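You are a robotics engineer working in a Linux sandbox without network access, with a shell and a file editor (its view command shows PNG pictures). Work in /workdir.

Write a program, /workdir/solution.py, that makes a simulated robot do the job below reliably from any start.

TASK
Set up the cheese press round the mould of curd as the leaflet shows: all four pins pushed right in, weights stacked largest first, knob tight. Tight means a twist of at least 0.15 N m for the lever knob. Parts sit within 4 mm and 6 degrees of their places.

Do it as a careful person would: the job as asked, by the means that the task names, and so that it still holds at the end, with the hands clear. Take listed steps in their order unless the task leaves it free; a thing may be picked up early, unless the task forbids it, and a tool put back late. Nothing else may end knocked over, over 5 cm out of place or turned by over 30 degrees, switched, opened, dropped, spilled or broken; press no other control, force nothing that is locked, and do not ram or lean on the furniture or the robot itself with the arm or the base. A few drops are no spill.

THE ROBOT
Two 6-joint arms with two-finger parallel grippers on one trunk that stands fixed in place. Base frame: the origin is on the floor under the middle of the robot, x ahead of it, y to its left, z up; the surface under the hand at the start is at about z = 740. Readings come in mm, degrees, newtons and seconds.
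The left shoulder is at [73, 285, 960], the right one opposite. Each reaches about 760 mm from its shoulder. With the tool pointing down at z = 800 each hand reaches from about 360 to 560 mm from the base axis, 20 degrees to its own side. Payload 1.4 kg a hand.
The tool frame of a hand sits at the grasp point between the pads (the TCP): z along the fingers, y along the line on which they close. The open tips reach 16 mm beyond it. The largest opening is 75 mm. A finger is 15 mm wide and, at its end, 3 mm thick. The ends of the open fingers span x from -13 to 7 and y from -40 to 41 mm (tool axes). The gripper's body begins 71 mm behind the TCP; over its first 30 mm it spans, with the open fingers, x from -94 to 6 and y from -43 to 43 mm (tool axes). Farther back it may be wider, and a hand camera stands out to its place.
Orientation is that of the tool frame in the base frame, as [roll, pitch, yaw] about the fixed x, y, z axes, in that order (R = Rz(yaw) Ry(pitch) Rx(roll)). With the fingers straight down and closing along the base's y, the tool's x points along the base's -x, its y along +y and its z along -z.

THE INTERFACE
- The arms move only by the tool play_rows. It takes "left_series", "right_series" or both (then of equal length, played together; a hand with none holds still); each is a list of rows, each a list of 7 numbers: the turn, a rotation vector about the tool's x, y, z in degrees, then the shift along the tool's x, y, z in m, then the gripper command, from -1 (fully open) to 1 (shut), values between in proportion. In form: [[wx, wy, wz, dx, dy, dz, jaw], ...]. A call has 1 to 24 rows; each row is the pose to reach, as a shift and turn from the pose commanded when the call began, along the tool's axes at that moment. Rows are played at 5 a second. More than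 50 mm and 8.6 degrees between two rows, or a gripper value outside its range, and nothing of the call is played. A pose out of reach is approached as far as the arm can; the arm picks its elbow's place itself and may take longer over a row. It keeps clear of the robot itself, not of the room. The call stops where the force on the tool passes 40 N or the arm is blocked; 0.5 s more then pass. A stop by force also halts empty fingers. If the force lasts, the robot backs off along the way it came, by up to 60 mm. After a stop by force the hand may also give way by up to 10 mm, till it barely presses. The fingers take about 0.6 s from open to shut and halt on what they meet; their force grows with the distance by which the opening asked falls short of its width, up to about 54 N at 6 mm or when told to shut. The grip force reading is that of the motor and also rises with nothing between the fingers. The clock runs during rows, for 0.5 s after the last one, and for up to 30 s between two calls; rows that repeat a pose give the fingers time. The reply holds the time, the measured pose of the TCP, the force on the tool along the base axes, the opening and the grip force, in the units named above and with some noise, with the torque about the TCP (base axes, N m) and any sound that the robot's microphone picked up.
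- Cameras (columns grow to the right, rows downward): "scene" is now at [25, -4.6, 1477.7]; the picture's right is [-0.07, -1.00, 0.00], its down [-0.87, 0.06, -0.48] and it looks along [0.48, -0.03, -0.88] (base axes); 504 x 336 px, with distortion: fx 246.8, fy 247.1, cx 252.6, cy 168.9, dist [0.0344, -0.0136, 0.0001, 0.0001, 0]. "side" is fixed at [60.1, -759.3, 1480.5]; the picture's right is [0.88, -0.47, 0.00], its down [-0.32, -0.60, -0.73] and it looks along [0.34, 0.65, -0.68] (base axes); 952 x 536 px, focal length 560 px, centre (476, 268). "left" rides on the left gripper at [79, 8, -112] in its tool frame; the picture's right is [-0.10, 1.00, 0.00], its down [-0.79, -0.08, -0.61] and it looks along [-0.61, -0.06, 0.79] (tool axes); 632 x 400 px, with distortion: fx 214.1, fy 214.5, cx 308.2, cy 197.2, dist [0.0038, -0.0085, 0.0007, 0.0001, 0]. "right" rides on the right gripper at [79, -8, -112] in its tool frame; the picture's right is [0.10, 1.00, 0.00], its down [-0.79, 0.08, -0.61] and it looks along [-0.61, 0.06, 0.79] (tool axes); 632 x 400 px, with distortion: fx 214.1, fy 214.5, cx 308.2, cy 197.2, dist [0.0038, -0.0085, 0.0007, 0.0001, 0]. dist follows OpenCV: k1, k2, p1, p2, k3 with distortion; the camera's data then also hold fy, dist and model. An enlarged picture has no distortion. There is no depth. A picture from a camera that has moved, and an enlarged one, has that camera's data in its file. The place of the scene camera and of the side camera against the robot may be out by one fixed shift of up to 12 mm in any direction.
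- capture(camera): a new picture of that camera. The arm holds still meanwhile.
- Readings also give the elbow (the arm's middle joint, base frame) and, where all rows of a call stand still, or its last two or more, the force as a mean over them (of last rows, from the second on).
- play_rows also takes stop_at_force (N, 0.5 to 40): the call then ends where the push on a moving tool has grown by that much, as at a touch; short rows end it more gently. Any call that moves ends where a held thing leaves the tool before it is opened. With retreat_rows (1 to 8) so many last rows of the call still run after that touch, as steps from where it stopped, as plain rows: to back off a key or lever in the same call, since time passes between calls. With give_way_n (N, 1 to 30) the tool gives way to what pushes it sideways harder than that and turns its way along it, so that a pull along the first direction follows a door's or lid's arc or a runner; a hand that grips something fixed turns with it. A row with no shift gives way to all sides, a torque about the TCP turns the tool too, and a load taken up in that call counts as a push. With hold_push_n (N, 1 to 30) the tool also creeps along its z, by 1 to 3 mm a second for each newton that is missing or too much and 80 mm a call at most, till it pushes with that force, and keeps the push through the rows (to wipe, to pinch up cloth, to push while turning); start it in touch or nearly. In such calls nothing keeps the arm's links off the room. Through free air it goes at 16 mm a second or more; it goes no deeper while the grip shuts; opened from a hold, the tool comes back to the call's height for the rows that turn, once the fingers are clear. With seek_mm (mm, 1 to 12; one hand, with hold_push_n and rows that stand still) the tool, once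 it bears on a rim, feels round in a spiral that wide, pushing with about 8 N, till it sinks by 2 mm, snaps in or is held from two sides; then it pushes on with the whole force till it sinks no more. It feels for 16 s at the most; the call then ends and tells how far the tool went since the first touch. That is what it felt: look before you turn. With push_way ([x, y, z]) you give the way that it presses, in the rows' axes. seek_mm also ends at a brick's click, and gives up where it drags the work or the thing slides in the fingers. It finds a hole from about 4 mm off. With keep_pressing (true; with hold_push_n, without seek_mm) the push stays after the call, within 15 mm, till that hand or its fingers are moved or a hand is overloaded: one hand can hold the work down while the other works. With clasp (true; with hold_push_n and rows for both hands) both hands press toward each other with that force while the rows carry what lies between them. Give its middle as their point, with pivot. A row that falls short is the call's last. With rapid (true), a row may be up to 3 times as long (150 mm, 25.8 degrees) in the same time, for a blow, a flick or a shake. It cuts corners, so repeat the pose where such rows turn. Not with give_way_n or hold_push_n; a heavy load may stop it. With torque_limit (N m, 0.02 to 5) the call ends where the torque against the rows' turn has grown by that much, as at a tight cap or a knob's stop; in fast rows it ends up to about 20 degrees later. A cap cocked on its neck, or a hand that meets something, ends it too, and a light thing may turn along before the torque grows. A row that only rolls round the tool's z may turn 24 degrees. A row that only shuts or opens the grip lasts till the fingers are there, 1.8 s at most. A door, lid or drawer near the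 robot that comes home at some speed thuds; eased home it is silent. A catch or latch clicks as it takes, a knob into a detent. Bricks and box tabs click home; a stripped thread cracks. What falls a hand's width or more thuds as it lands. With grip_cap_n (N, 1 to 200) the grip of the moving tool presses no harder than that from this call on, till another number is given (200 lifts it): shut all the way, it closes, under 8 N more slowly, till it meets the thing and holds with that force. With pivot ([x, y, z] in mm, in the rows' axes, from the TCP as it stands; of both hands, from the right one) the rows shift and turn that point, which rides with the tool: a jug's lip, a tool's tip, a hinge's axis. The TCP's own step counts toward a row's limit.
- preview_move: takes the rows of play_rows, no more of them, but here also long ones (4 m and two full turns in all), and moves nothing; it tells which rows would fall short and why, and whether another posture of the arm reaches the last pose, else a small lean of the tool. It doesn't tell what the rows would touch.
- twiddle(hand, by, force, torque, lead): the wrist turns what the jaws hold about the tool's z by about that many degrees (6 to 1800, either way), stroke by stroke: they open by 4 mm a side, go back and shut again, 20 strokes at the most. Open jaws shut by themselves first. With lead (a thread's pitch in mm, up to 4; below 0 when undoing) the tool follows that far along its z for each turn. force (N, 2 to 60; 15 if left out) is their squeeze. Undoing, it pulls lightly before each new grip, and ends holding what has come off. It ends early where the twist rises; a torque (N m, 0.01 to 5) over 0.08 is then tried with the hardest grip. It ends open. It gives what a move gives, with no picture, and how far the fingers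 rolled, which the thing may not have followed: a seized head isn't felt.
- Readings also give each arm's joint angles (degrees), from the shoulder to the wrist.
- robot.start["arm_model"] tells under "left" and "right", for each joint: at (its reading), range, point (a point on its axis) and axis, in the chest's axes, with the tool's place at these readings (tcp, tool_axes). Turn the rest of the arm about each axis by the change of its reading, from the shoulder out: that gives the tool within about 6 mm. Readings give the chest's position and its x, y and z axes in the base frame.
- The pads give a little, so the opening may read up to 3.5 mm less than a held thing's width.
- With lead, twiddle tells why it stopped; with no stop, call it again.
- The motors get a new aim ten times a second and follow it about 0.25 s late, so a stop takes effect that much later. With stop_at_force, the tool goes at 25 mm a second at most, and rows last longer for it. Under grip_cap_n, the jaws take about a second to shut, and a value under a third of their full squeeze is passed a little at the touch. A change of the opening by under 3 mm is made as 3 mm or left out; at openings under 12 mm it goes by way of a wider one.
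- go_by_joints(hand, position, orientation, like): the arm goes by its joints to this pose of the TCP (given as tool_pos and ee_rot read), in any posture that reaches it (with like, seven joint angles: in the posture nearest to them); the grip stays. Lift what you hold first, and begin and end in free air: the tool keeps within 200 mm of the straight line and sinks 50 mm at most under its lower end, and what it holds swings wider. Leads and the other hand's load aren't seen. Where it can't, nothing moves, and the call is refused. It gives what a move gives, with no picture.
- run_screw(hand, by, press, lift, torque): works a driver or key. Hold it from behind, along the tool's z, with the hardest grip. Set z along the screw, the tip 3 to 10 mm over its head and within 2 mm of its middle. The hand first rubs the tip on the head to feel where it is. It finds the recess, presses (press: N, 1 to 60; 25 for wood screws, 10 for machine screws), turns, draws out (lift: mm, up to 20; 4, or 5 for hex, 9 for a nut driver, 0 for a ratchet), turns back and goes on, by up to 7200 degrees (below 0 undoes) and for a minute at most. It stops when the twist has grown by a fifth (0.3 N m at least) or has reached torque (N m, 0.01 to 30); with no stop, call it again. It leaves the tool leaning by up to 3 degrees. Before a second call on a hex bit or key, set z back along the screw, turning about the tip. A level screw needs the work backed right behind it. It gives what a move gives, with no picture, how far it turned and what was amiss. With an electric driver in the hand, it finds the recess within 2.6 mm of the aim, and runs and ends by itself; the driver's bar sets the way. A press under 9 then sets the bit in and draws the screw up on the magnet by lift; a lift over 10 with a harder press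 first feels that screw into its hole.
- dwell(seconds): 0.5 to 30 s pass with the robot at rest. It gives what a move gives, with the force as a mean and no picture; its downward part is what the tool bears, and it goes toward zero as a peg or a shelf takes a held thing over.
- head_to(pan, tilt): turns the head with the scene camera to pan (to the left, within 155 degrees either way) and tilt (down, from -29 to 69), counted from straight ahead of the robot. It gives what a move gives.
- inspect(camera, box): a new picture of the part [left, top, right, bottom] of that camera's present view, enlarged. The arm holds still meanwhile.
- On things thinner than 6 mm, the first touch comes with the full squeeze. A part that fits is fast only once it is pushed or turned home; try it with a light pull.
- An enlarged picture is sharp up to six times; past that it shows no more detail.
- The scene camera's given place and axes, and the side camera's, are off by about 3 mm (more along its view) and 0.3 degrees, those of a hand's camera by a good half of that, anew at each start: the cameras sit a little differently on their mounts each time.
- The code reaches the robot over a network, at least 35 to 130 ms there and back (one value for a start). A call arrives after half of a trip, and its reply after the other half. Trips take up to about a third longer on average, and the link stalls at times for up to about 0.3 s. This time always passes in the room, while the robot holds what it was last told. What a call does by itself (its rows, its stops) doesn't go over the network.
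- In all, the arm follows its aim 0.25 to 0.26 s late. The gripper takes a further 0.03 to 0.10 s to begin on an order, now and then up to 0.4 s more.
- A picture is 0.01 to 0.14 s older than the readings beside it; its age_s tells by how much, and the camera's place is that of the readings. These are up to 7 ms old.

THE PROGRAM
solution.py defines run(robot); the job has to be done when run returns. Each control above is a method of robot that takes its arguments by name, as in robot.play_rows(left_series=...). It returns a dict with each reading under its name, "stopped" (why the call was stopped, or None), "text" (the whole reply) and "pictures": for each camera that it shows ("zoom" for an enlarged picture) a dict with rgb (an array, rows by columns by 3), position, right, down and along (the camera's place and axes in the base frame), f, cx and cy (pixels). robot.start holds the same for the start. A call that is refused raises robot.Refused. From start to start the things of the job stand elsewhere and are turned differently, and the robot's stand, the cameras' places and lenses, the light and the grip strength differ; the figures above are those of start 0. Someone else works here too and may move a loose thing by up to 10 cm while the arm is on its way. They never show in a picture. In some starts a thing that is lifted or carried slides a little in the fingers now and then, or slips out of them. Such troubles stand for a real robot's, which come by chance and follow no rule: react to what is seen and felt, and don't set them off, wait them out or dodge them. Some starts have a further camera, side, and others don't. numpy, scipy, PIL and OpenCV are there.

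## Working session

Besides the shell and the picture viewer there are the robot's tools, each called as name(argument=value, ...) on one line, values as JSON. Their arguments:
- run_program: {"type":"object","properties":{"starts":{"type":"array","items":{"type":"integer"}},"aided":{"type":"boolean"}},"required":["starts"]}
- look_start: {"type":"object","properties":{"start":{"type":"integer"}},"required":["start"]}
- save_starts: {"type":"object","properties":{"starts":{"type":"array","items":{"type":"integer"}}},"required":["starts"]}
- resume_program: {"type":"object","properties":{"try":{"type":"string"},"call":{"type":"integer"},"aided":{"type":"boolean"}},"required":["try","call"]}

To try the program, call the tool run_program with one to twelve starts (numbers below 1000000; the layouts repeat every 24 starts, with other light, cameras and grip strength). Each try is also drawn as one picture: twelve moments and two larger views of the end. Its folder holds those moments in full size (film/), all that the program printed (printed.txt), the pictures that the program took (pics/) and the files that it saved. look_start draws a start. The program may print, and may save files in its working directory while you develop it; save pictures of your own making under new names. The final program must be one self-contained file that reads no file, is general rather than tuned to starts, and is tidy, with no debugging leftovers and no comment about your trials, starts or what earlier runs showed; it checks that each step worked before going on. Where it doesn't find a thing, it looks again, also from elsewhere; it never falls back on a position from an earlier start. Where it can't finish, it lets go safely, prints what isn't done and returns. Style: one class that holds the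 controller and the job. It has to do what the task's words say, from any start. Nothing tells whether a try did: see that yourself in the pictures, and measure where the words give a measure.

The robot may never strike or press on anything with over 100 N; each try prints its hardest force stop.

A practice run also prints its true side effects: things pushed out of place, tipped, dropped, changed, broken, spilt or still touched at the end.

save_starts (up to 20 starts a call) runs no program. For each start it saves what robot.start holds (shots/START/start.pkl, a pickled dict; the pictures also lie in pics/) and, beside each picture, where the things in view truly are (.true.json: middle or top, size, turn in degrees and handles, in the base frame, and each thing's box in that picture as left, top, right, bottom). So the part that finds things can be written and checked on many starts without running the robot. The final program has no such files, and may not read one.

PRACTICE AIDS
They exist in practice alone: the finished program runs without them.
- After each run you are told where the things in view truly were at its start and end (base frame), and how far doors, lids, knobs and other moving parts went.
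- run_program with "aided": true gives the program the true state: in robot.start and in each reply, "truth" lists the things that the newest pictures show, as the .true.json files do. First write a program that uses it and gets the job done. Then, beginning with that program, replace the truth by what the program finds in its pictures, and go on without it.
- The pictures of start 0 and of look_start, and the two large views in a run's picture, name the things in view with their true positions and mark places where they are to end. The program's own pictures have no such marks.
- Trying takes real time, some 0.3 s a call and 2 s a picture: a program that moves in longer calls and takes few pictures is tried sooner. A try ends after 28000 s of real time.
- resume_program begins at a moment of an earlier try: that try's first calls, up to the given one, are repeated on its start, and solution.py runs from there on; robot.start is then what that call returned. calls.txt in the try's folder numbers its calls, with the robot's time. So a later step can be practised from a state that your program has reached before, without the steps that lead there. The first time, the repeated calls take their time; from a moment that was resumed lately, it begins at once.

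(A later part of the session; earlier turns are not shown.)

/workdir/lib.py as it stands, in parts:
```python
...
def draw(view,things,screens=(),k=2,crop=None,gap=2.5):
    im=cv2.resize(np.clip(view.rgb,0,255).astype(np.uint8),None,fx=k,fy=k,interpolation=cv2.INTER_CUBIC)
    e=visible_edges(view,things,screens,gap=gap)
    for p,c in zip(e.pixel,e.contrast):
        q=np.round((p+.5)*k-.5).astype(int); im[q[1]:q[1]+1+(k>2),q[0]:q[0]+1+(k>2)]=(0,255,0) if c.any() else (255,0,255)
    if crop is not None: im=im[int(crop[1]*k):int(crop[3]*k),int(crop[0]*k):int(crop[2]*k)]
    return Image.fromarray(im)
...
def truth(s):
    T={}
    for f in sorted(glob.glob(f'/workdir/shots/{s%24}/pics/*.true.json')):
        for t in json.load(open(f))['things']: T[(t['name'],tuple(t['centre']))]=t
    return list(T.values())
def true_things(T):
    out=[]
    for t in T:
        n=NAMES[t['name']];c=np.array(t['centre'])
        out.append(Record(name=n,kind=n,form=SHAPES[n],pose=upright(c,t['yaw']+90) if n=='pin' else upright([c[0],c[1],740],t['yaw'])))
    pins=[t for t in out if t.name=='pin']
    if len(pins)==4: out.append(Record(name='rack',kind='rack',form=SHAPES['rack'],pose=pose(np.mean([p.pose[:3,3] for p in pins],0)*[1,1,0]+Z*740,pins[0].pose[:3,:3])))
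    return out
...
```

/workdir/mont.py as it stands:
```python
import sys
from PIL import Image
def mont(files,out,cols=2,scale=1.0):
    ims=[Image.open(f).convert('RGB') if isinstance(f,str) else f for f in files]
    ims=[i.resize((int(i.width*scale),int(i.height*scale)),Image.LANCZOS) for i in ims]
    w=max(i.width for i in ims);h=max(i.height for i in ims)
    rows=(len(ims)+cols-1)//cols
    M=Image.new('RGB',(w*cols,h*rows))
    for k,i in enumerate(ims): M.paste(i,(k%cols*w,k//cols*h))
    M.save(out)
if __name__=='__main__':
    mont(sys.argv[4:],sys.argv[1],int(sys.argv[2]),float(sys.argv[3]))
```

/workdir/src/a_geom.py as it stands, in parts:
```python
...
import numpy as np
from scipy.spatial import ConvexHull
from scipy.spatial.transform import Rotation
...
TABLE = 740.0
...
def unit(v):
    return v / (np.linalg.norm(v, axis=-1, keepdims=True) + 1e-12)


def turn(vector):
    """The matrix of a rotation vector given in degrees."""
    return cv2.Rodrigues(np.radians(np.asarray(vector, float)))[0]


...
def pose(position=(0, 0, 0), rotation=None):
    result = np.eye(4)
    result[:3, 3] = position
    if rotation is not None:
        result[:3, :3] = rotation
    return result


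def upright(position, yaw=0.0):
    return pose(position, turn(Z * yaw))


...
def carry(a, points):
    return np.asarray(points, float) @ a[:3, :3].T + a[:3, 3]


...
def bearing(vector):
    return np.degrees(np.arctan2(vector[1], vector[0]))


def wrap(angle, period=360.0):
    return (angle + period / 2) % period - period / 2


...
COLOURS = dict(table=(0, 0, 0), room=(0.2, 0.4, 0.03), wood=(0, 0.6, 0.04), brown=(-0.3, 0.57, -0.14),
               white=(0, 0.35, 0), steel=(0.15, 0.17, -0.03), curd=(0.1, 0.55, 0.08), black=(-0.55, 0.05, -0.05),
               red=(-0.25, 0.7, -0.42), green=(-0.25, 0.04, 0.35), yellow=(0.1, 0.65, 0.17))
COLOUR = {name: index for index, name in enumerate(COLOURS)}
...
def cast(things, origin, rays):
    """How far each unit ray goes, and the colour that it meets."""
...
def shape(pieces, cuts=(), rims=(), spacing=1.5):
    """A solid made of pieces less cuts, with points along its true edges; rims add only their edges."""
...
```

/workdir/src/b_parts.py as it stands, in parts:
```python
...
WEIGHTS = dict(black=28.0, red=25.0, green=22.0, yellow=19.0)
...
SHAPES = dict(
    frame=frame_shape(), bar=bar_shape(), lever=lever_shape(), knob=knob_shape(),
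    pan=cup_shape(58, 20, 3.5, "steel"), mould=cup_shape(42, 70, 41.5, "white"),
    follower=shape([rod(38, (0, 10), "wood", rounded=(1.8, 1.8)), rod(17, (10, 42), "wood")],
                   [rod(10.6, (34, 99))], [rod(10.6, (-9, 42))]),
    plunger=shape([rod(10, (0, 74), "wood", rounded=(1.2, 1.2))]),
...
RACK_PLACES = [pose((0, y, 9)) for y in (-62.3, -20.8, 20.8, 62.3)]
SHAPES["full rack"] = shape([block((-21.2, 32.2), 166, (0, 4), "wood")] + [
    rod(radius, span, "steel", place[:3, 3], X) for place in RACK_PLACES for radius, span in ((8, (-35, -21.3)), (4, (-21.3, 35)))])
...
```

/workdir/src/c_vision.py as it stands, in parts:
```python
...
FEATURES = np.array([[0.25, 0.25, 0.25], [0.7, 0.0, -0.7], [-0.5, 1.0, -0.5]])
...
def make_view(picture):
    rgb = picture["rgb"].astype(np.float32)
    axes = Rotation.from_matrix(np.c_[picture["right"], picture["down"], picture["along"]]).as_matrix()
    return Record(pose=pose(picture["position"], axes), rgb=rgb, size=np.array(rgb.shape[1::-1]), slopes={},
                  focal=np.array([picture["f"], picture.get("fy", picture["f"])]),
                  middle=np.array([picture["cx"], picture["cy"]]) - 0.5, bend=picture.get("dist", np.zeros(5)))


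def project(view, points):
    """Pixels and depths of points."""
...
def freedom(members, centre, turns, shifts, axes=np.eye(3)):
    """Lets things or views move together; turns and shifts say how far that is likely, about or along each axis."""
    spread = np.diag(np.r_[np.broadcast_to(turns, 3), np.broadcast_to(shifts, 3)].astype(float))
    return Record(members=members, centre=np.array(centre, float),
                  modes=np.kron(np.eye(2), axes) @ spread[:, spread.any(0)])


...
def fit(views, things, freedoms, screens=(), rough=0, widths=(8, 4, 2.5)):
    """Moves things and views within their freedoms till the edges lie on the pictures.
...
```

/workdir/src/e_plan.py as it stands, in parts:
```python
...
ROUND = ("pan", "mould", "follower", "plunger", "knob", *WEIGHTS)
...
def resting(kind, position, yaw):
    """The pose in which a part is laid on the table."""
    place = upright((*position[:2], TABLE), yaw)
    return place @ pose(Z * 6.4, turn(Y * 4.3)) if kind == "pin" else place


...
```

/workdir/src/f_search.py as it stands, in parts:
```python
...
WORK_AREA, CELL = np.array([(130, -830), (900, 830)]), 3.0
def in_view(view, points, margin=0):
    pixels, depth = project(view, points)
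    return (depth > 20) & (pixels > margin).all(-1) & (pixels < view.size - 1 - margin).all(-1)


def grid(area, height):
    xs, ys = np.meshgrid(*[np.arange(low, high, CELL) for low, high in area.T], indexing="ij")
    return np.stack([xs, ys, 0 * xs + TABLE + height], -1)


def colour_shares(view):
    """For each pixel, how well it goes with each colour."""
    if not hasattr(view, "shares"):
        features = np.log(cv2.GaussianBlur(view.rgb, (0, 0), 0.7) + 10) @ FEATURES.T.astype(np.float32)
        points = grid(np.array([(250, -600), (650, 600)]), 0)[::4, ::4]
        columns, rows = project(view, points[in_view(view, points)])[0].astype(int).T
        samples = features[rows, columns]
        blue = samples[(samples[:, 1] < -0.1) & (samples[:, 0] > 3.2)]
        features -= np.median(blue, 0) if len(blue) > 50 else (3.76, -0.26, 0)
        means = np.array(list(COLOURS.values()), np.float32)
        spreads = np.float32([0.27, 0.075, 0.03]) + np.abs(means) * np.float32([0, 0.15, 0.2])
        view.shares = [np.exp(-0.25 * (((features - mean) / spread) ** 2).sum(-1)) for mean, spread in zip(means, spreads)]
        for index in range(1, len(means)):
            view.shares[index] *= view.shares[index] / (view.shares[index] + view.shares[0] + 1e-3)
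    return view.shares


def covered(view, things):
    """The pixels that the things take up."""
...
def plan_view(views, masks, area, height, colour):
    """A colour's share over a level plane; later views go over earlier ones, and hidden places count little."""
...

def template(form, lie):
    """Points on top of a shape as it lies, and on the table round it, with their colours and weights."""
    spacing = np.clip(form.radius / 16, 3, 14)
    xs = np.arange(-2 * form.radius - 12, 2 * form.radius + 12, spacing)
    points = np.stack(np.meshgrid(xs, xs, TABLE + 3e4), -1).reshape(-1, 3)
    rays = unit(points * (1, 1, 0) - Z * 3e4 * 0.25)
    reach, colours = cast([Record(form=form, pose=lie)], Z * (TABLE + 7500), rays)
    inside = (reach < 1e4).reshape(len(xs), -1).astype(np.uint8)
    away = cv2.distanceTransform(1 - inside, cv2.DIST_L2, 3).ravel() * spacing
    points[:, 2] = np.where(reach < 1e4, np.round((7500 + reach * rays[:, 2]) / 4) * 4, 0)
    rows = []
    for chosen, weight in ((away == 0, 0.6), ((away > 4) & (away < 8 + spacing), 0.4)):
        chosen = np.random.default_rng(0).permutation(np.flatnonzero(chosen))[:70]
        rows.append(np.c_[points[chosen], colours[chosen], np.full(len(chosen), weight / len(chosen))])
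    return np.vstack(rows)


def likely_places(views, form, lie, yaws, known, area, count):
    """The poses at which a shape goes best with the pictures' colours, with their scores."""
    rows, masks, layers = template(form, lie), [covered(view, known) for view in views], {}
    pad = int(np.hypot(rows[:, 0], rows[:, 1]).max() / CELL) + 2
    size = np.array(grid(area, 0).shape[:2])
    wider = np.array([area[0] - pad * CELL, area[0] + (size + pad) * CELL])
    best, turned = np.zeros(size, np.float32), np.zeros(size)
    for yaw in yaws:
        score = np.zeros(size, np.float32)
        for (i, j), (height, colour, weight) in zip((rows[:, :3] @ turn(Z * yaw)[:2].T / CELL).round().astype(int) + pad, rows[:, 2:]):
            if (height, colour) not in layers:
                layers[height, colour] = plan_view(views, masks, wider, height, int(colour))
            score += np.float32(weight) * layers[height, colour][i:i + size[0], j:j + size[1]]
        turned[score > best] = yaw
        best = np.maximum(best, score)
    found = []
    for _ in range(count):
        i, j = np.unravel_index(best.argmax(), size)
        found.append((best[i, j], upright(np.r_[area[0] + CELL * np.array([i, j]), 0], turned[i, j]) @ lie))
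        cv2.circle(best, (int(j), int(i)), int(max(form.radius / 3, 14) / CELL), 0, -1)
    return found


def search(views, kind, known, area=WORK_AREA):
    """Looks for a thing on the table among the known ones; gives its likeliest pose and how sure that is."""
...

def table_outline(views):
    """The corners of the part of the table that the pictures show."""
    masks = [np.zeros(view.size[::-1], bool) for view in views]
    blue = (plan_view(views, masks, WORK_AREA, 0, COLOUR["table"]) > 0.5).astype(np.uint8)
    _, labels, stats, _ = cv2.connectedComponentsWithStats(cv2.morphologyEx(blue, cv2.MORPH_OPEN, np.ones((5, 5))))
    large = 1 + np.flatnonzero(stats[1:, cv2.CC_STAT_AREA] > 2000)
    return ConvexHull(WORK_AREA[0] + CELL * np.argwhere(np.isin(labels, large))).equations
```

run_program(starts=[1,10,20])

```text
start 1: the program ran to its end; ended at 13 s after 8 calls; force stops 0; side effects: none; picture: runs/013_start1/film.png
truly, at the start (base frame, mm): press frame middle [493.0, -56.0, 850.0], turned 86.0 degrees; whey pan middle [483.0, 217.0, 750.0], turned 10.0 degrees; cheese mould middle [333.0, 168.0, 775.0], turned -112.0 degrees; follower disc middle [319.0, 375.0, 761.0], turned -13.0 degrees; guide bar middle [338.0, -52.0, 749.0], turned -88.0 degrees; plunger rod middle [237.0, 245.0, 777.0], turned 42.0 degrees; press lever middle [235.0, 44.0, 781.0], turned 89.0 degrees; steel pin middle [308.0, -216.0, 749.0], turned -117.0 degrees; steel pin middle [289.0, -253.0, 749.0], turned -117.0 degrees; steel pin middle [270.0, -289.0, 749.0], turned -117.0 degrees; steel pin middle [251.0, -327.0, 749.0], turned -117.0 degrees; black weight middle [419.0, -297.0, 746.0], turned -173.0 degrees; red weight middle [694.0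, -384.0, 746.0], turned -97.0 degrees; green weight middle [529.0, -312.0, 746.0], turned -35.0 degrees; yellow weight middle [459.0, -416.0, 746.0], turned -107.0 degrees; lever knob middle [542.0, -440.0, 754.0], turned -27.0 degrees
truly, at the end (base frame, mm): press frame middle [493.0, -56.0, 850.0], turned 86.0 degrees; whey pan middle [483.0, 217.0, 750.0], turned 10.0 degrees; cheese mould middle [333.0, 168.0, 775.0], turned -112.0 degrees; follower disc middle [319.0, 375.0, 761.0], turned -13.0 degrees; guide bar middle [338.0, -52.0, 749.0], turned -88.0 degrees; plunger rod middle [237.0, 245.0, 777.0], turned 42.0 degrees; press lever middle [235.0, 44.0, 781.0], turned 89.0 degrees; steel pin middle [308.0, -216.0, 749.0], turned -117.0 degrees; steel pin middle [289.0, -253.0, 749.0], turned -117.0 degrees; steel pin middle [270.0, -289.0, 749.0], turned -117.0 degrees; steel pin middle [251.0, -327.0, 749.0], turned -117.0 degrees; black weight middle [419.0, -297.0, 746.0], turned -173.0 degrees; red weight middle [694.0, -384.0, 746.0], turned -97.0 degrees; green weight middle [529.0, -312.0, 746.0], turned -35.0 degrees; yellow weight middle [459.0, -416.0, 746.0], turned -107.0 degrees; lever knob middle [542.0, -440.0, 754.0], turned -27.0 degrees
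18 s [array([90., -3., 93., 80.,  1.,  0.]), array([-90.,  -3.,  92.,  80.,  -0.,  -0.])] [array([-0.03,  0.24, -0.26,  0.09, -0.83, -0.06,  0.35,  1.19,  1.01,
        1.02,  0.6 ,  0.59,  0.  ]), array([-0.18,  0.14, -0.08,  0.24,  0.42,  0.03,  0.36,  1.24,  1.07,
        0.98,  0.66,  0.6 ,  0.  ])]

start 10: the program ran to its end; ended at 10 s after 7 calls; force stops 0; side effects: none; picture: runs/013_start10/film.png
truly, at the start (base frame, mm): press frame middle [446.0, 223.0, 850.0], turned -90.0 degrees; whey pan middle [546.0, 474.0, 750.0], turned 170.0 degrees; cheese mould middle [359.0, 508.0, 775.0], turned -120.0 degrees; follower disc middle [373.0, 722.0, 761.0], turned -26.0 degrees; guide bar middle [325.0, 260.0, 749.0], turned -90.0 degrees; plunger rod middle [601.0, 669.0, 777.0], turned 107.0 degrees; press lever middle [242.0, 281.0, 781.0], turned -83.0 degrees; steel pin middle [310.0, 42.0, 749.0], turned -86.0 degrees; steel pin middle [313.0, 0.0, 749.0], turned -86.0 degrees; steel pin middle [316.0, -41.0, 749.0], turned -86.0 degrees; steel pin middle [319.0, -83.0, 749.0], turned -86.0 degrees; black weight middle [439.0, -29.0, 746.0], turned -74.0 degrees; red weight middle [593.0, -44.0, 746.0], turned -88.0 degrees; green weight middle [588.0, 52.0, 746.0], turned 97.0 degrees; yellow weight middle [447.0, -132.0, 746.0], turned 166.0 degrees; lever knob middle [606.0, -203.0, 754.0], turned -97.0 degrees
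truly, at the end (base frame, mm): press frame middle [446.0, 223.0, 850.0], turned -90.0 degrees; whey pan middle [546.0, 474.0, 750.0], turned 170.0 degrees; cheese mould middle [359.0, 508.0, 775.0], turned -120.0 degrees; follower disc middle [373.0, 722.0, 761.0], turned -26.0 degrees; guide bar middle [325.0, 260.0, 749.0], turned -90.0 degrees; plunger rod middle [601.0, 669.0, 777.0], turned 107.0 degrees; press lever middle [242.0, 281.0, 781.0], turned -83.0 degrees; steel pin middle [310.0, 42.0, 749.0], turned -86.0 degrees; steel pin middle [313.0, 0.0, 749.0], turned -86.0 degrees; steel pin middle [316.0, -41.0, 749.0], turned -86.0 degrees; steel pin middle [319.0, -83.0, 749.0], turned -86.0 degrees; black weight middle [439.0, -29.0, 746.0], turned -74.0 degrees; red weight middle [593.0, -44.0, 746.0], turned -88.0 degrees; green weight middle [588.0, 52.0, 746.0], turned 97.0 degrees; yellow weight middle [447.0, -132.0, 746.0], turned 166.0 degrees; lever knob middle [606.0, -203.0, 754.0], turned -97.0 degrees
13 s [array([90., -3., 93., 80.,  1.,  0.]), array([-90.,  -3.,  93.,  79.,   0.,   0.])] [array([-0.06,  0.31, -0.37,  0.19, -0.55, -0.25,  0.35,  1.16,  0.98,
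        0.99,  0.64,  0.58,  0.  ]), array([-0.08,  0.26, -0.42,  0.53, -0.14, -0.18,  0.35,  1.18,  0.96,
        0.89,  0.7 ,  0.58,  0.  ])]

start 20: the program ran to its end; ended at 13 s after 8 calls; force stops 0; side effects: none; picture: runs/013_start20/film.png
truly, at the start (base frame, mm): press frame middle [510.0, 180.0, 850.0], turned -90.0 degrees; whey pan middle [707.0, 479.0, 750.0], turned -174.0 degrees; cheese mould middle [395.0, 493.0, 775.0], turned 151.0 degrees; follower disc middle [568.0, 623.0, 761.0], turned -23.0 degrees; guide bar middle [369.0, 256.0, 749.0], turned -80.0 degrees; plunger rod middle [646.0, 346.0, 777.0], turned -76.0 degrees; press lever middle [293.0, 283.0, 781.0], turned -90.0 degrees; steel pin middle [355.0, -20.0, 749.0], turned -86.0 degrees; steel pin middle [357.0, -62.0, 749.0], turned -86.0 degrees; steel pin middle [360.0, -103.0, 749.0], turned -86.0 degrees; steel pin middle [363.0, -145.0, 749.0], turned -86.0 degrees; black weight middle [463.0, -35.0, 746.0], turned -100.0 degrees; red weight middle [623.0, -56.0, 746.0], turned -47.0 degrees; green weight middle [539.0, -43.0, 746.0], turned -82.0 degrees; yellow weight middle [446.0, -126.0, 746.0], turned -66.0 degrees; lever knob middle [423.0, -209.0, 754.0], turned -71.0 degrees
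truly, at the end (base frame, mm): press frame middle [510.0, 180.0, 850.0], turned -90.0 degrees; whey pan middle [707.0, 479.0, 750.0], turned -174.0 degrees; cheese mould middle [395.0, 493.0, 775.0], turned 151.0 degrees; follower disc middle [568.0, 623.0, 761.0], turned -23.0 degrees; guide bar middle [369.0, 256.0, 749.0], turned -80.0 degrees; plunger rod middle [646.0, 346.0, 777.0], turned -76.0 degrees; press lever middle [293.0, 283.0, 781.0], turned -90.0 degrees; steel pin middle [355.0, -20.0, 749.0], turned -86.0 degrees; steel pin middle [357.0, -62.0, 749.0], turned -86.0 degrees; steel pin middle [360.0, -103.0, 749.0], turned -86.0 degrees; steel pin middle [363.0, -145.0, 749.0], turned -86.0 degrees; black weight middle [463.0, -35.0, 746.0], turned -100.0 degrees; red weight middle [623.0, -56.0, 746.0], turned -47.0 degrees; green weight middle [539.0, -43.0, 746.0], turned -82.0 degrees; yellow weight middle [446.0, -126.0, 746.0], turned -66.0 degrees; lever knob middle [423.0, -209.0, 754.0], turned -71.0 degrees
17 s [array([90., -4., 93., 80.,  1., -0.]), array([-90.,  -3.,  93.,  80.,   0.,  -0.])] [array([ 0.31,  1.4 , -0.95,  0.25,  0.  ,  0.18,  0.36,  0.66,  0.79,
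        0.97,  0.72,  0.62,  0.  ]), array([ 0.39,  0.16, -0.14,  0.19, -0.28,  0.39,  0.34,  1.23,  1.05,
        0.99,  0.68,  0.56,  0.  ])]
```

```bash
cd /workdir && cat > t16.py <<'E'
from lib import *
ims=[]
for r in ('013_start1','013_start10','013_start20'):
    V=pickle.load(open(f'runs/{r}/views.pkl','rb'))
    ims+=[Image.fromarray(v.rgb) for v in V]
mont(ims,'v/a.png',4,0.8)
E
python t16.py
```

```text
(no output)
```

View /workdir/v/a.png

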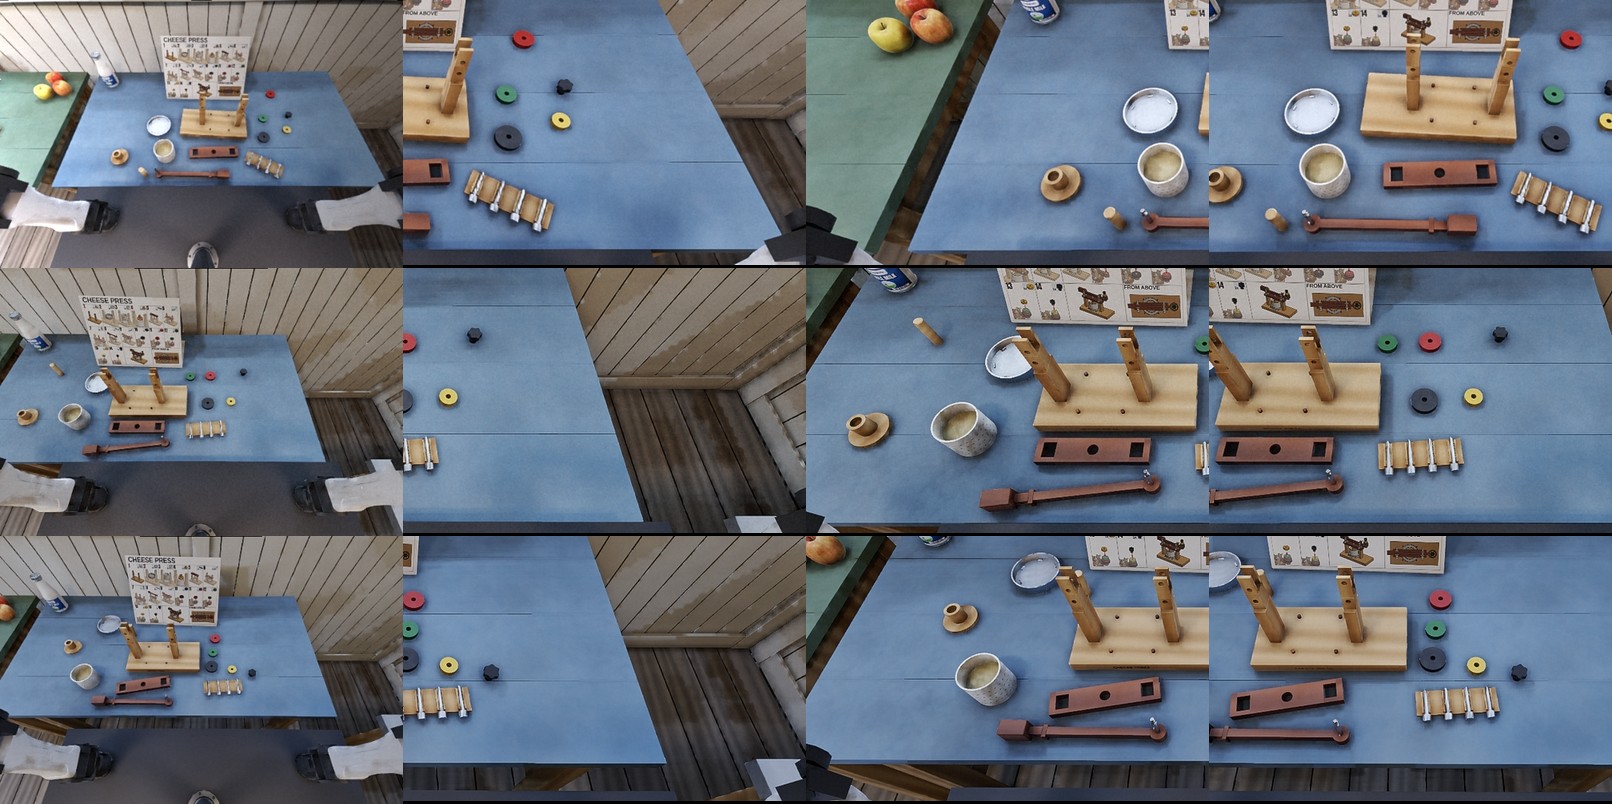

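```bash
cd /workdir && cat > t17.py <<'E'
from lib import *
import time
ims=[]
for r in sys.argv[1:]:
    s=int(r.split('start')[1]); V=pickle.load(open(f'runs/{r}/views.pkl','rb'))
    for v in V: v.rgb=v.rgb.astype(np.float32)
    T=true_things(truth(s)); known=[Record(kind='robot',form=SHAPES['robot'],pose=pose())]; t0=time.time()
    for kind in ('frame','leaflet','lever','bar','pan','mould','follower','full rack','black','red','green','yellow','plunger','knob'):
        t=time.time(); b=search(V,kind,known)
        tr=[x for x in T if x.kind==kind.replace('full ','')]
        e=(b.pose[:2,3]-tr[0].pose[:2,3],wrap(bearing(b.pose[:,0])-bearing(tr[0].pose[:,0]))) if tr else (b.pose[:2,3],bearing(b.pose[:,0]))
        print(s,kind,'%.2f %.2f'%(b.share,b.score-b.share),e[0].round(),round(e[1]),'%.1fs'%(time.time()-t))
        known.append(Record(kind=kind,form=SHAPES[kind],pose=b.pose))
    ims+=[draw(v,known[1:],k=1) for v in V[2:]]
mont(ims,'v/a.png',2,1.3)
E
OMP_NUM_THREADS=1 python t17.py 013_start1 013_start10 013_start20
```

```text
1 frame 0.62 0.47 [16. -5.] 1 3.3s
1 leaflet 0.76 0.01 [ 735. -565.] 0 5.6s
1 lever 0.55 0.75 [10. -3.] 0 2.9s
1 bar 0.56 0.73 [12. -1.] 180 1.2s
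1 pan 0.55 0.54 [13.  1.] -10 0.7s
1 mould 0.80 0.05 [ 277. -940.] 112 0.7s
1 follower 0.69 0.84 [11.  4.] 13 0.8s
1 full rack 0.67 0.48 [ 15. -10.] 0 2.0s
1 black 0.63 0.80 [15. -7.] 173 0.5s
1 red 0.41 0.87 [ 22. -10.] 97 0.5s
1 green 0.73 0.90 [18. -9.] 35 0.4s
1 yellow 0.68 0.96 [ 16. -11.] 107 0.4s
1 plunger 0.77 0.04 [ 471. -989.] -42 0.4s
1 knob 0.65 0.80 [ 17. -11.] 61 0.6s
10 frame 0.56 0.17 [20.  4.] -13 3.4s
10 leaflet 0.70 0.34 [ 900. -241.] 0 5.4s
10 lever 0.57 0.66 [4. 8.] 0 2.6s
10 bar 0.61 0.79 [6. 8.] -180 1.3s
10 pan 0.51 0.57 [ 8. 11.] -170 0.8s
10 mould 0.68 0.06 [ 197. -974.] 120 0.6s
10 follower 0.69 0.87 [ 5. 12.] 26 0.8s
10 full rack 0.72 0.61 [8. 5.] 0 2.0s
10 black 0.70 0.85 [7. 4.] 74 0.4s
10 red 0.71 0.99 [9. 4.] 88 0.4s
10 green 0.70 0.93 [9. 6.] -97 0.4s
10 yellow 0.70 0.94 [7. 3.] -166 0.4s
10 plunger 0.81 0.48 [-12. -11.] -107 0.5s
10 knob 0.67 0.22 [172. 975.] 132 0.6s
20 frame 0.57 0.73 [10. -7.] 0 3.3s
20 leaflet 0.66 0.14 [ 781. -299.] 1 6.3s
20 lever 0.54 0.83 [ 7. -6.] -1 3.5s
20 bar 0.57 0.83 [ 8. -7.] 180 2.0s
20 pan 0.61 0.63 [12. -7.] 174 1.0s
20 mould 0.71 0.07 [  213. -1018.] -151 0.9s
20 follower 0.71 0.88 [11. -7.] 23 1.0s
20 full rack 0.71 0.60 [10. -8.] -1 2.4s
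20 black 0.66 0.80 [ 7. -9.] 100 0.6s
20 red 0.68 0.99 [ 10. -10.] 47 0.5s
20 green 0.73 0.94 [ 9. -9.] 82 0.5s
20 yellow 0.76 0.92 [ 8. -9.] 66 0.5s
20 plunger 0.78 0.07 [  77. -862.] 76 0.5s
20 knob 0.70 0.82 [  6. -10.] 116 0.7s
```

View /workdir/v/a.png

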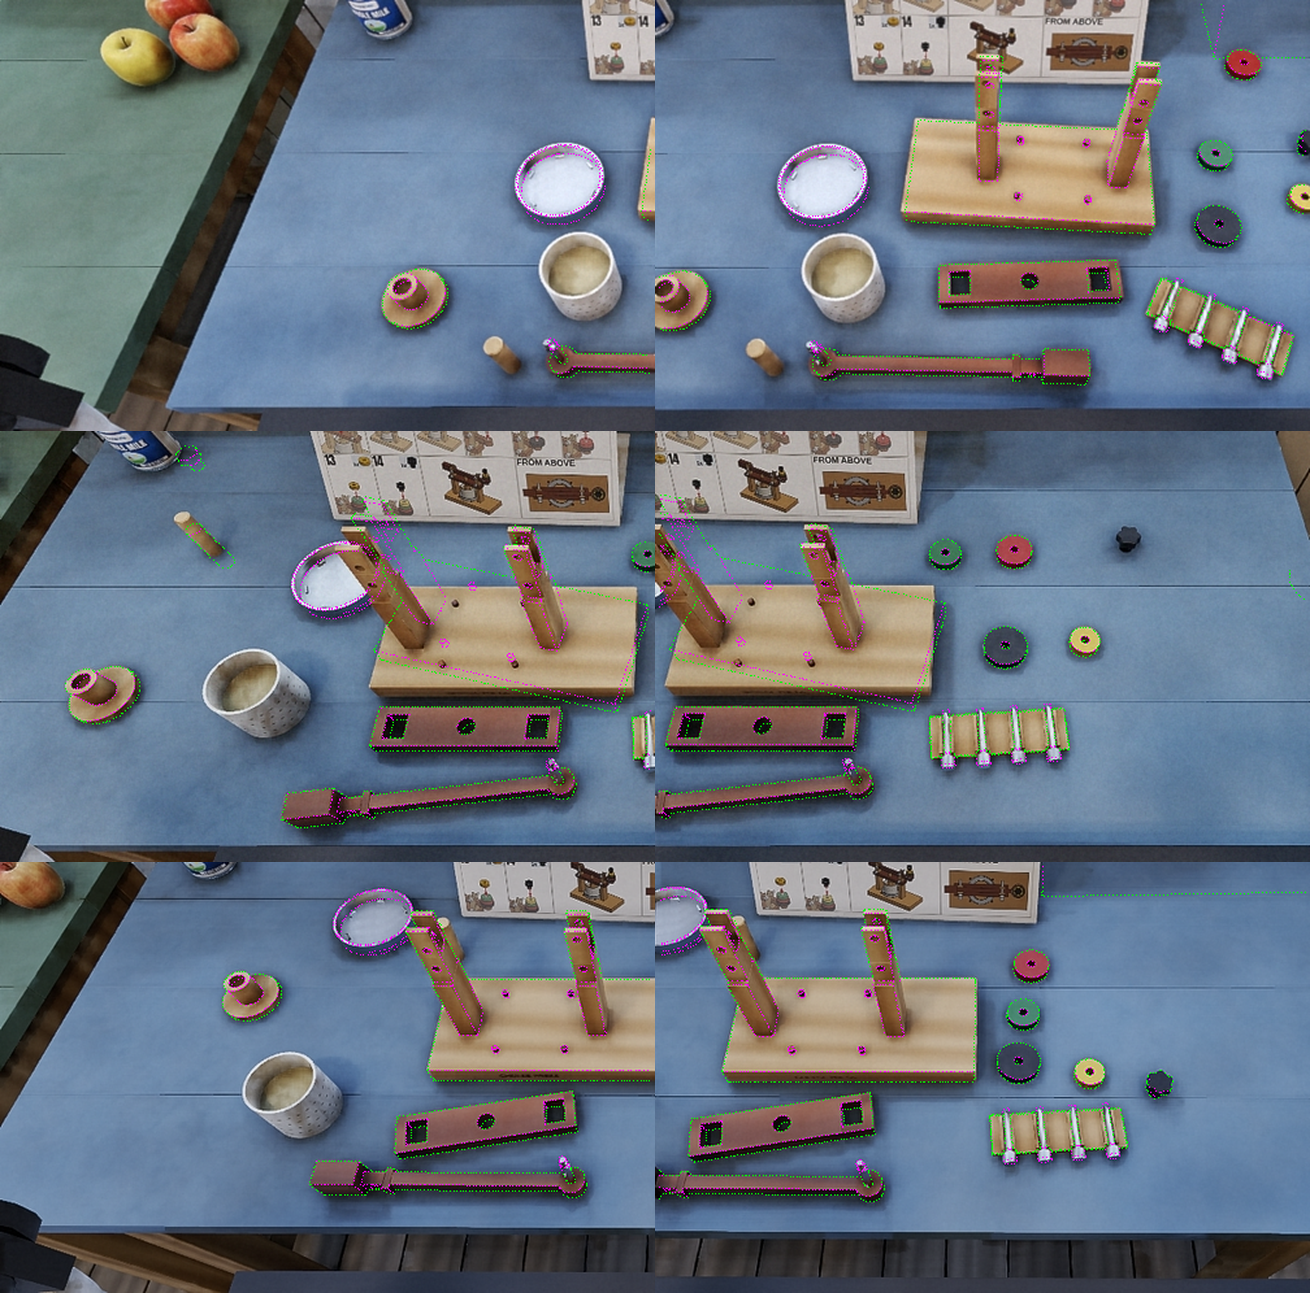

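```bash
cd /workdir && python - <<'E'
s=open('src/f_search.py').read()
old=s[s.index('def template('):s.index('def table_outline(')]
new='''def template(form, lie):
    """Points over a shape as it lies and round it: their places, the shape's height there, colours and weights."""
    spacing = np.clip(form.radius / 16, 2.5, 12)
    xs = np.arange(-2 * form.radius - 14, 2 * form.radius + 14, spacing)
    points = np.stack(np.meshgrid(xs, xs, 0), -1).reshape(-1, 3)
    rays = unit(points - Z * 7500)
    reach, colours = cast([Record(form=form, pose=lie)], Z * (TABLE + 7500), rays)
    inside = reach < 1e4
    away, nearest = distance_transform_edt(~inside.reshape(len(xs), -1), spacing, return_indices=True)
    points[:, 2] = np.round((7500 + reach * rays[:, 2])[(nearest[0] * len(xs) + nearest[1]).ravel()] / 8) * 8
    rows = []
    for chosen, weight in ((inside, 0.6), ((away > 3) & (away < 6 + spacing), 0.4)):
        chosen = np.random.default_rng(0).permutation(np.flatnonzero(chosen))[:60]
        rows.append(np.c_[points[chosen], colours[chosen], np.full(len(chosen), weight / len(chosen))])
    return np.vstack(rows)


def likely_places(views, form, lie, yaws, known, area, count):
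    """The poses at which a shape goes best with the pictures' colours, with their scores."""
    rows, masks, layers = template(form, lie), [covered(view, known) for view in views], {}
    pad = int(np.hypot(rows[:, 0], rows[:, 1]).max() / CELL) + 2
    size = np.array(grid(area, 0).shape[:2])
    wider = np.array([area[0] - pad * CELL, area[0] + (size + pad) * CELL])
    for height, colour in np.unique(rows[:, 2:4], axis=0):
        pair = [plan_view(views, masks, wider, level, int(colour)) for level in (0, height)]
        layers[height, colour] = np.maximum(*pair) if colour == COLOUR["table"] else np.sqrt(pair[0] * pair[1])
    best, turned = np.zeros(size, np.float32), np.zeros(size)
    for yaw in yaws:
        score = np.zeros(size, np.float32)
        cells = (rows[:, :3] @ turn(Z * yaw)[:2].T / CELL).round().astype(int) + pad
        for (i, j), (height, colour, weight) in zip(cells, rows[:, 2:]):
            score += np.float32(weight) * layers[height, colour][i:i + size[0], j:j + size[1]]
        turned[score > best] = yaw
        best = np.maximum(best, score)
    found = []
    for _ in range(count):
        i, j = np.unravel_index(best.argmax(), size)
        found.append((best[i, j], upright(np.r_[area[0] + CELL * np.array([i, j]), 0], turned[i, j]) @ lie))
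        cv2.circle(best, (int(j), int(i)), int(max(form.radius / 8, 14) / CELL), 0, -1)
    return found


def search(views, kind, known, area=WORK_AREA):
    """Looks for a thing on the table among the known ones; gives its likeliest pose and how sure that is."""
    form, best = SHAPES[kind], Record(score=0, pose=None)
    yaws = [0] if kind in ROUND else range(-30, 31, 3) if kind == "leaflet" else range(0, 360, 5 if form.radius > 60 else 15)
    places = likely_places(views, form, resting(kind, (0, 0), 0), yaws, known, area, 5)
    for share, place in places:
        if share < 0.75 * places[0][0] or best.score > share + 0.6:
            break
        for yaw in dict(knob=(0, 30), frame=(0, 180), lever=(0, 180)).get(kind, (0,)):
            thing = Record(form=form, pose=place @ upright((0, 0, 0), yaw))
            points = carry(thing.pose, list(itertools.product(*zip(form.low, form.high))))
            view = max(views, key=lambda v: (in_view(v, points).sum(), v.focal[0]))
            turns = 0 if kind in ROUND and kind != "knob" else min(500 / form.radius, 10)
            fit([view], [thing], [freedom([thing], thing.pose[:3, 3], (0, 0, turns), (5, 5, 0))], known, 1, (4, 2.5))
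            score = share + thing.support * min(thing.seen / 15, 1)
            if score > best.score:
                best = Record(score=score, pose=thing.pose, share=share)
    return best


'''
s=s.replace(old,new)
open('src/f_search.py','w').write(s)
s=open('src/a_geom.py').read()
s=s.replace("from scipy.spatial import ConvexHull","from scipy.ndimage import distance_transform_edt\nfrom scipy.spatial import ConvexHull")
open('src/a_geom.py','w').write(s)
E
OMP_NUM_THREADS=1 python t17.py 013_start1 013_start10 013_start20 | awk '{printf "%s | ", $0; if (NR%2==0) print ""}'
```

```text
1 frame 0.64 0.49 [16. -5.] 1 5.3s | 1 leaflet 0.64 0.29 [ 913. -563.] 0 22.0s | 
1 lever 0.65 0.74 [10. -3.] 0 3.4s | 1 bar 0.58 0.71 [12. -2.] 180 1.6s | 
1 pan 0.59 0.55 [13.  1.] -10 2.0s | 1 mould 0.64 0.07 [ 363. -998.] 112 1.5s | 
1 follower 0.62 0.84 [11.  4.] 13 1.4s | 1 full rack 0.69 0.49 [ 15. -10.] 0 3.3s | 
1 black 0.64 0.80 [15. -7.] 173 0.6s | 1 red 0.40 0.00 [ -63. -341.] 97 0.7s | 
1 green 0.68 0.92 [18. -9.] 35 0.6s | 1 yellow 0.68 0.93 [ 16. -11.] 107 0.6s | 
1 plunger 0.52 0.92 [10.  2.] -42 0.6s | 1 knob 0.63 0.83 [ 17. -11.] 61 0.6s | 
10 frame 0.63 0.66 [7. 7.] 0 2.6s | 10 leaflet 0.65 0.34 [ 900. -244.] 0 16.0s | 
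10 lever 0.52 0.66 [4. 8.] 0 3.5s | 10 bar 0.54 0.81 [6. 8.] 0 1.8s | 
10 pan 0.59 0.61 [ 7. 11.] -170 2.3s | 10 mould 0.59 0.07 [  248. -1017.] 120 1.9s | 
10 follower 0.63 0.87 [ 5. 12.] 26 1.7s | 10 full rack 0.75 0.60 [8. 5.] 0 4.3s | 
10 black 0.67 0.85 [7. 4.] 74 0.9s | 10 red 0.69 0.99 [9. 4.] 88 0.8s | 
10 green 0.69 0.95 [9. 6.] -97 0.8s | 10 yellow 0.72 0.94 [7. 3.] -166 0.8s | 
10 plunger 0.57 0.94 [ 9. 14.] -107 0.8s | 10 knob 0.60 0.84 [8. 3.] 119 0.8s | 
20 frame 0.64 0.68 [10. -7.] 0 3.3s | 20 leaflet 0.59 0.08 [ 686. -749.] 7 20.8s | 
20 lever 0.54 0.83 [ 7. -6.] -1 3.9s | 20 bar 0.58 0.83 [ 8. -7.] 180 2.0s | 
20 pan 0.64 0.64 [12. -7.] 174 1.5s | 20 mould 0.58 0.78 [ 8. -7.] -151 1.7s | 
20 follower 0.62 0.88 [11. -7.] 23 1.5s | 20 full rack 0.73 0.61 [10. -8.] -1 4.1s | 
20 black 0.64 0.80 [ 7. -9.] 100 0.8s | 20 red 0.67 0.99 [ 10. -10.] 47 0.8s | 
20 green 0.73 0.94 [ 9. -9.] 82 0.8s | 20 yellow 0.77 0.91 [ 8. -9.] 66 0.8s | 
20 plunger 0.47 0.06 [ 204. -892.] 76 0.8s | 20 knob 0.68 0.88 [  6. -10.] 61 0.8s | 
```

```bash
cd /workdir && python - <<'E'
s=open('src/f_search.py').read()
s=s.replace('''    points[:, 2] = np.round((7500 + reach * rays[:, 2])[(nearest[0] * len(xs) + nearest[1]).ravel()] / 8) * 8
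''','''    heights = (7500 + reach * rays[:, 2])[(nearest[0] * len(xs) + nearest[1]).ravel()]
    points[:, 2] = np.where(heights > 100, heights.round(-2), (heights / 6).round() * 6)
''')
s=s.replace('def likely_places(views, form, lie, yaws, known, area, count):','def likely_places(views, form, lie, yaws, known, table, area, count):')
s=s.replace('''    for height, colour in np.unique(rows[:, 2:4], axis=0):
        pair = [plan_view(views, masks, wider, level, int(colour)) for level in (0, height)]
        layers[height, colour] = np.maximum(*pair) if colour == COLOUR["table"] else np.sqrt(pair[0] * pair[1])
''','''    allowed = within(table, grid(wider, 0), -10)
    for colour in np.unique(rows[:, 3]):
        low = plan_view(views, masks, wider, 0, int(colour))
        for height in np.unique(rows[rows[:, 3] == colour, 2]):
            high = plan_view(views, masks, wider, height, int(colour))
            layers[height, colour] = np.maximum(low, high) if colour == COLOUR["table"] else np.sqrt(low * high) * allowed
''')
s=s.replace('def search(views, kind, known, area=WORK_AREA):','def search(views, kind, known, table, area=WORK_AREA):').replace('yaws, known, area, 5)','yaws, known, table, area, 5)')
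s=s.replace('''    """The corners of the part of the table that the pictures show."""''','''    """The lines that bound the part of the table that the pictures show."""''')
s=s.replace('''def grid(area''','''def within(lines, points, margin):
    return (points[..., :2] @ lines[:, :2].T + lines[:, 2]).max(-1) < -margin


def grid(area''')
open('src/f_search.py','w').write(s)
s=open('t17.py').read()
s=s.replace("t0=time.time()","t0=time.time(); tb=table_outline(V); print(len(tb))").replace("kind,known)","kind,known,tb)")
open('t17.py','w').write(s)
E
OMP_NUM_THREADS=1 python t17.py 013_start1 013_start10 013_start20 | awk '{printf "%s | ", $0; if (NR%3==0) print ""}'
```

```text
12 | 1 frame 0.62 0.61 [16. -3.] 0 3.4s | 1 leaflet 0.54 0.17 [684.  31.] -2 6.1s | 
1 lever 0.65 0.75 [10. -3.] 0 3.3s | 1 bar 0.58 0.71 [12. -2.] 180 1.9s | 1 pan 0.60 0.55 [13.  1.] -10 1.6s | 
1 mould 0.53 0.71 [12.  1.] 112 1.3s | 1 follower 0.63 0.84 [11.  4.] 13 1.3s | 1 full rack 0.71 0.48 [ 15. -10.] 0 3.2s | 
1 black 0.66 0.80 [15. -7.] 173 0.9s | 1 red 0.40 0.00 [ -30. -353.] 97 0.9s | 1 green 0.71 0.92 [18. -9.] 35 0.8s | 
1 yellow 0.66 0.93 [ 16. -11.] 107 0.8s | 1 plunger 0.52 0.92 [10.  2.] -42 0.8s | 1 knob 0.63 0.83 [ 17. -11.] 61 0.9s | 
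19 | 10 frame 0.63 0.66 [7. 7.] 0 2.6s | 10 leaflet 0.54 0.27 [653. 306.] 1 5.9s | 
10 lever 0.51 0.66 [4. 7.] 0 2.6s | 10 bar 0.54 0.79 [6. 8.] -180 1.4s | 10 pan 0.59 0.61 [ 7. 10.] -170 1.0s | 
10 mould 0.56 0.73 [ 6. 10.] 120 0.9s | 10 follower 0.64 0.87 [ 5. 12.] 26 1.0s | 10 full rack 0.77 0.59 [8. 5.] 0 2.4s | 
10 black 0.68 0.85 [7. 4.] 74 0.8s | 10 red 0.67 0.99 [9. 4.] 88 0.7s | 10 green 0.70 0.95 [9. 6.] -97 0.8s | 
10 yellow 0.71 0.94 [7. 3.] -166 0.8s | 10 plunger 0.57 0.94 [ 9. 14.] -107 0.8s | 10 knob 0.60 0.82 [8. 3.] 119 0.6s | 
10 | 20 frame 0.64 0.68 [10. -7.] 0 2.2s | 20 leaflet 0.54 0.21 [714. 126.] 2 6.3s | 
20 lever 0.52 0.83 [ 7. -6.] -1 3.1s | 20 bar 0.56 0.84 [ 8. -7.] 180 2.0s | 20 pan 0.64 0.64 [11. -7.] 174 1.4s | 
20 mould 0.58 0.78 [ 8. -7.] -151 1.3s | 20 follower 0.64 0.88 [11. -7.] 23 1.3s | 20 full rack 0.76 0.60 [10. -8.] -1 3.1s | 
20 black 0.65 0.80 [ 7. -9.] 100 0.8s | 20 red 0.65 0.99 [ 10. -10.] 47 0.8s | 20 green 0.73 0.94 [ 9. -9.] 82 0.8s | 
20 yellow 0.75 0.91 [ 8. -9.] 66 0.8s | 20 plunger 0.41 0.05 [ -11. -839.] 76 0.9s | 20 knob 0.69 0.87 [  6. -10.] 61 0.8s | 
```

```bash
cd /workdir && cat > t18.py <<'E'
from lib import *
R={}
for s in range(24):
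    d=pickle.load(open(f'shots/{s}/start.pkl','rb')); T=true_things(truth(s))
    v=make_view(d['pictures']['scene']); fit([v],T,[freedom([v],v.pose[:3,3],.3,8)],rough=1)
    f=np.log(cv2.GaussianBlur(v.rgb,(0,0),.7)+10)@FEATURES.T
    pts=grid(np.array([(250,-600),(650,600)]),0)[::4,::4]; c,r=project(v,pts[in_view(v,pts)])[0].astype(int).T; sm=f[r,c]; b=sm[(sm[:,1]<-.1)&(sm[:,0]>3.2)]; f-=np.median(b,0)
    R.setdefault('tab',[]).append(np.median(b,0))
    for t in T:
        if t.kind in WEIGHTS or t.kind in('knob',):
            p=carry(t.pose,[turn(Z*a)@X*12+Z*12 for a in range(0,360,45)] if t.kind!='knob' else [(0,0,29)]); 
            if in_view(v,p).all():
                c,r=project(v,p)[0].round().astype(int).T; R.setdefault(t.kind,[]).append(np.median(f[r,c],0))
for k,x in R.items(): x=np.array(x); print(k,len(x)); print(np.percentile(x,[0,10,25,50,75,90,100],axis=0).T)
E
OMP_NUM_THREADS=1 python t18.py
```

```text
tab 24
[[ 3.64  3.66  3.69  3.73  3.81  3.86  3.87]
 [-0.32 -0.29 -0.27 -0.26 -0.24 -0.22 -0.19]
 [-0.02 -0.   -0.    0.01  0.01  0.02  0.02]]
black 24
[[-0.96 -0.48 -0.44 -0.4  -0.34 -0.29 -0.27]
 [-0.01  0.02  0.04  0.07  0.09  0.11  0.22]
 [-0.07 -0.06 -0.06 -0.05 -0.05 -0.04 -0.04]]
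red 24
[[-1.22 -0.87 -0.74 -0.54 -0.16 -0.09 -0.05]
 [ 0.16  0.18  0.27  0.37  0.63  0.77  0.95]
 [-0.51 -0.44 -0.4  -0.17 -0.05 -0.04 -0.01]]
green 24
[[-0.77 -0.74 -0.57 -0.21 -0.13 -0.1  -0.07]
 [ 0.01  0.02  0.03  0.06  0.14  0.18  0.3 ]
 [-0.06 -0.05 -0.01  0.29  0.32  0.35  0.37]]
yellow 24
[[-1.03 -0.84 -0.74  0.15  0.18  0.19  0.21]
 [ 0.13  0.19  0.31  0.47  0.57  0.59  0.62]
 [-0.07 -0.05 -0.03  0.1   0.14  0.16  0.16]]
knob 24
[[-1.13 -1.08 -0.91 -0.54 -0.43 -0.38 -0.35]
 [-0.04 -0.02  0.01  0.04  0.15  0.3   0.45]
 [-0.08 -0.06 -0.05 -0.05 -0.03 -0.02 -0.  ]]
```

```bash
cd /workdir && python - <<'E'
s=open('src/f_search.py').read()
old=s[s.index('        means = np.array(list(COLOURS'):s.index('    return view.shares')]
new='''        view.shares = []
        for mean in np.array(list(COLOURS.values()), np.float32):
            spread = np.float32([0.27, 0.075, 0.03]) + np.abs(mean) * np.float32([0, 0.12, 0.2])
            seen, hue = features / spread, mean[1:] / spread[1:]
            depth = np.clip(seen[..., 1:] @ hue / (hue @ hue + 1e-6), 0.9, 1.6 if abs(mean[2]) > 0.3 else 1.15)
            miss = (seen[..., 0] - mean[0] / spread[0]) ** 2 + ((seen[..., 1:] - depth[..., None] * hue) ** 2).sum(-1)
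            share = np.exp(-0.25 * miss)
            view.shares.append(share ** 2 / (share + view.shares[0] + 1e-3) if view.shares else share)
'''
s=s.replace(old,new)
open('src/f_search.py','w').write(s)
s=open('src/a_geom.py').read()
s=s.replace("black=(-0.55, 0.05, -0.05)","black=(-0.45, 0.06, -0.05)").replace("red=(-0.25, 0.7, -0.42), green=(-0.25, 0.04, 0.35), yellow=(0.1, 0.65, 0.17)","red=(-0.2, 0.7, -0.42), green=(-0.2, 0.04, 0.33), yellow=(0.12, 0.62, 0.16)")
open('src/a_geom.py','w').write(s)
E
OMP_NUM_THREADS=1 python t17.py 013_start1 | awk '{printf "%s | ", $0; if (NR%3==0) print ""}'
```

```text
12 | 1 frame 0.65 0.61 [16. -3.] 0 2.7s | 1 leaflet 0.55 0.17 [684.  31.] -2 5.3s | 
1 lever 0.67 0.75 [10. -3.] 0 2.8s | 1 bar 0.61 0.71 [12. -2.] 180 1.4s | 1 pan 0.62 0.54 [13.  1.] -10 1.3s | 
1 mould 0.55 0.71 [12.  1.] 112 1.0s | 1 follower 0.65 0.84 [11.  4.] 13 1.0s | 1 full rack 0.73 0.48 [ 15. -10.] 0 2.6s | 
1 black 0.70 0.80 [15. -7.] 173 0.8s | 1 red 0.59 0.87 [ 22. -10.] 97 0.7s | 1 green 0.74 0.90 [18. -9.] 35 0.7s | 
1 yellow 0.71 0.93 [ 16. -11.] 107 0.7s | 1 plunger 0.55 0.92 [10.  2.] -42 0.8s | 1 knob 0.63 0.83 [ 17. -11.] 61 0.8s | 
```

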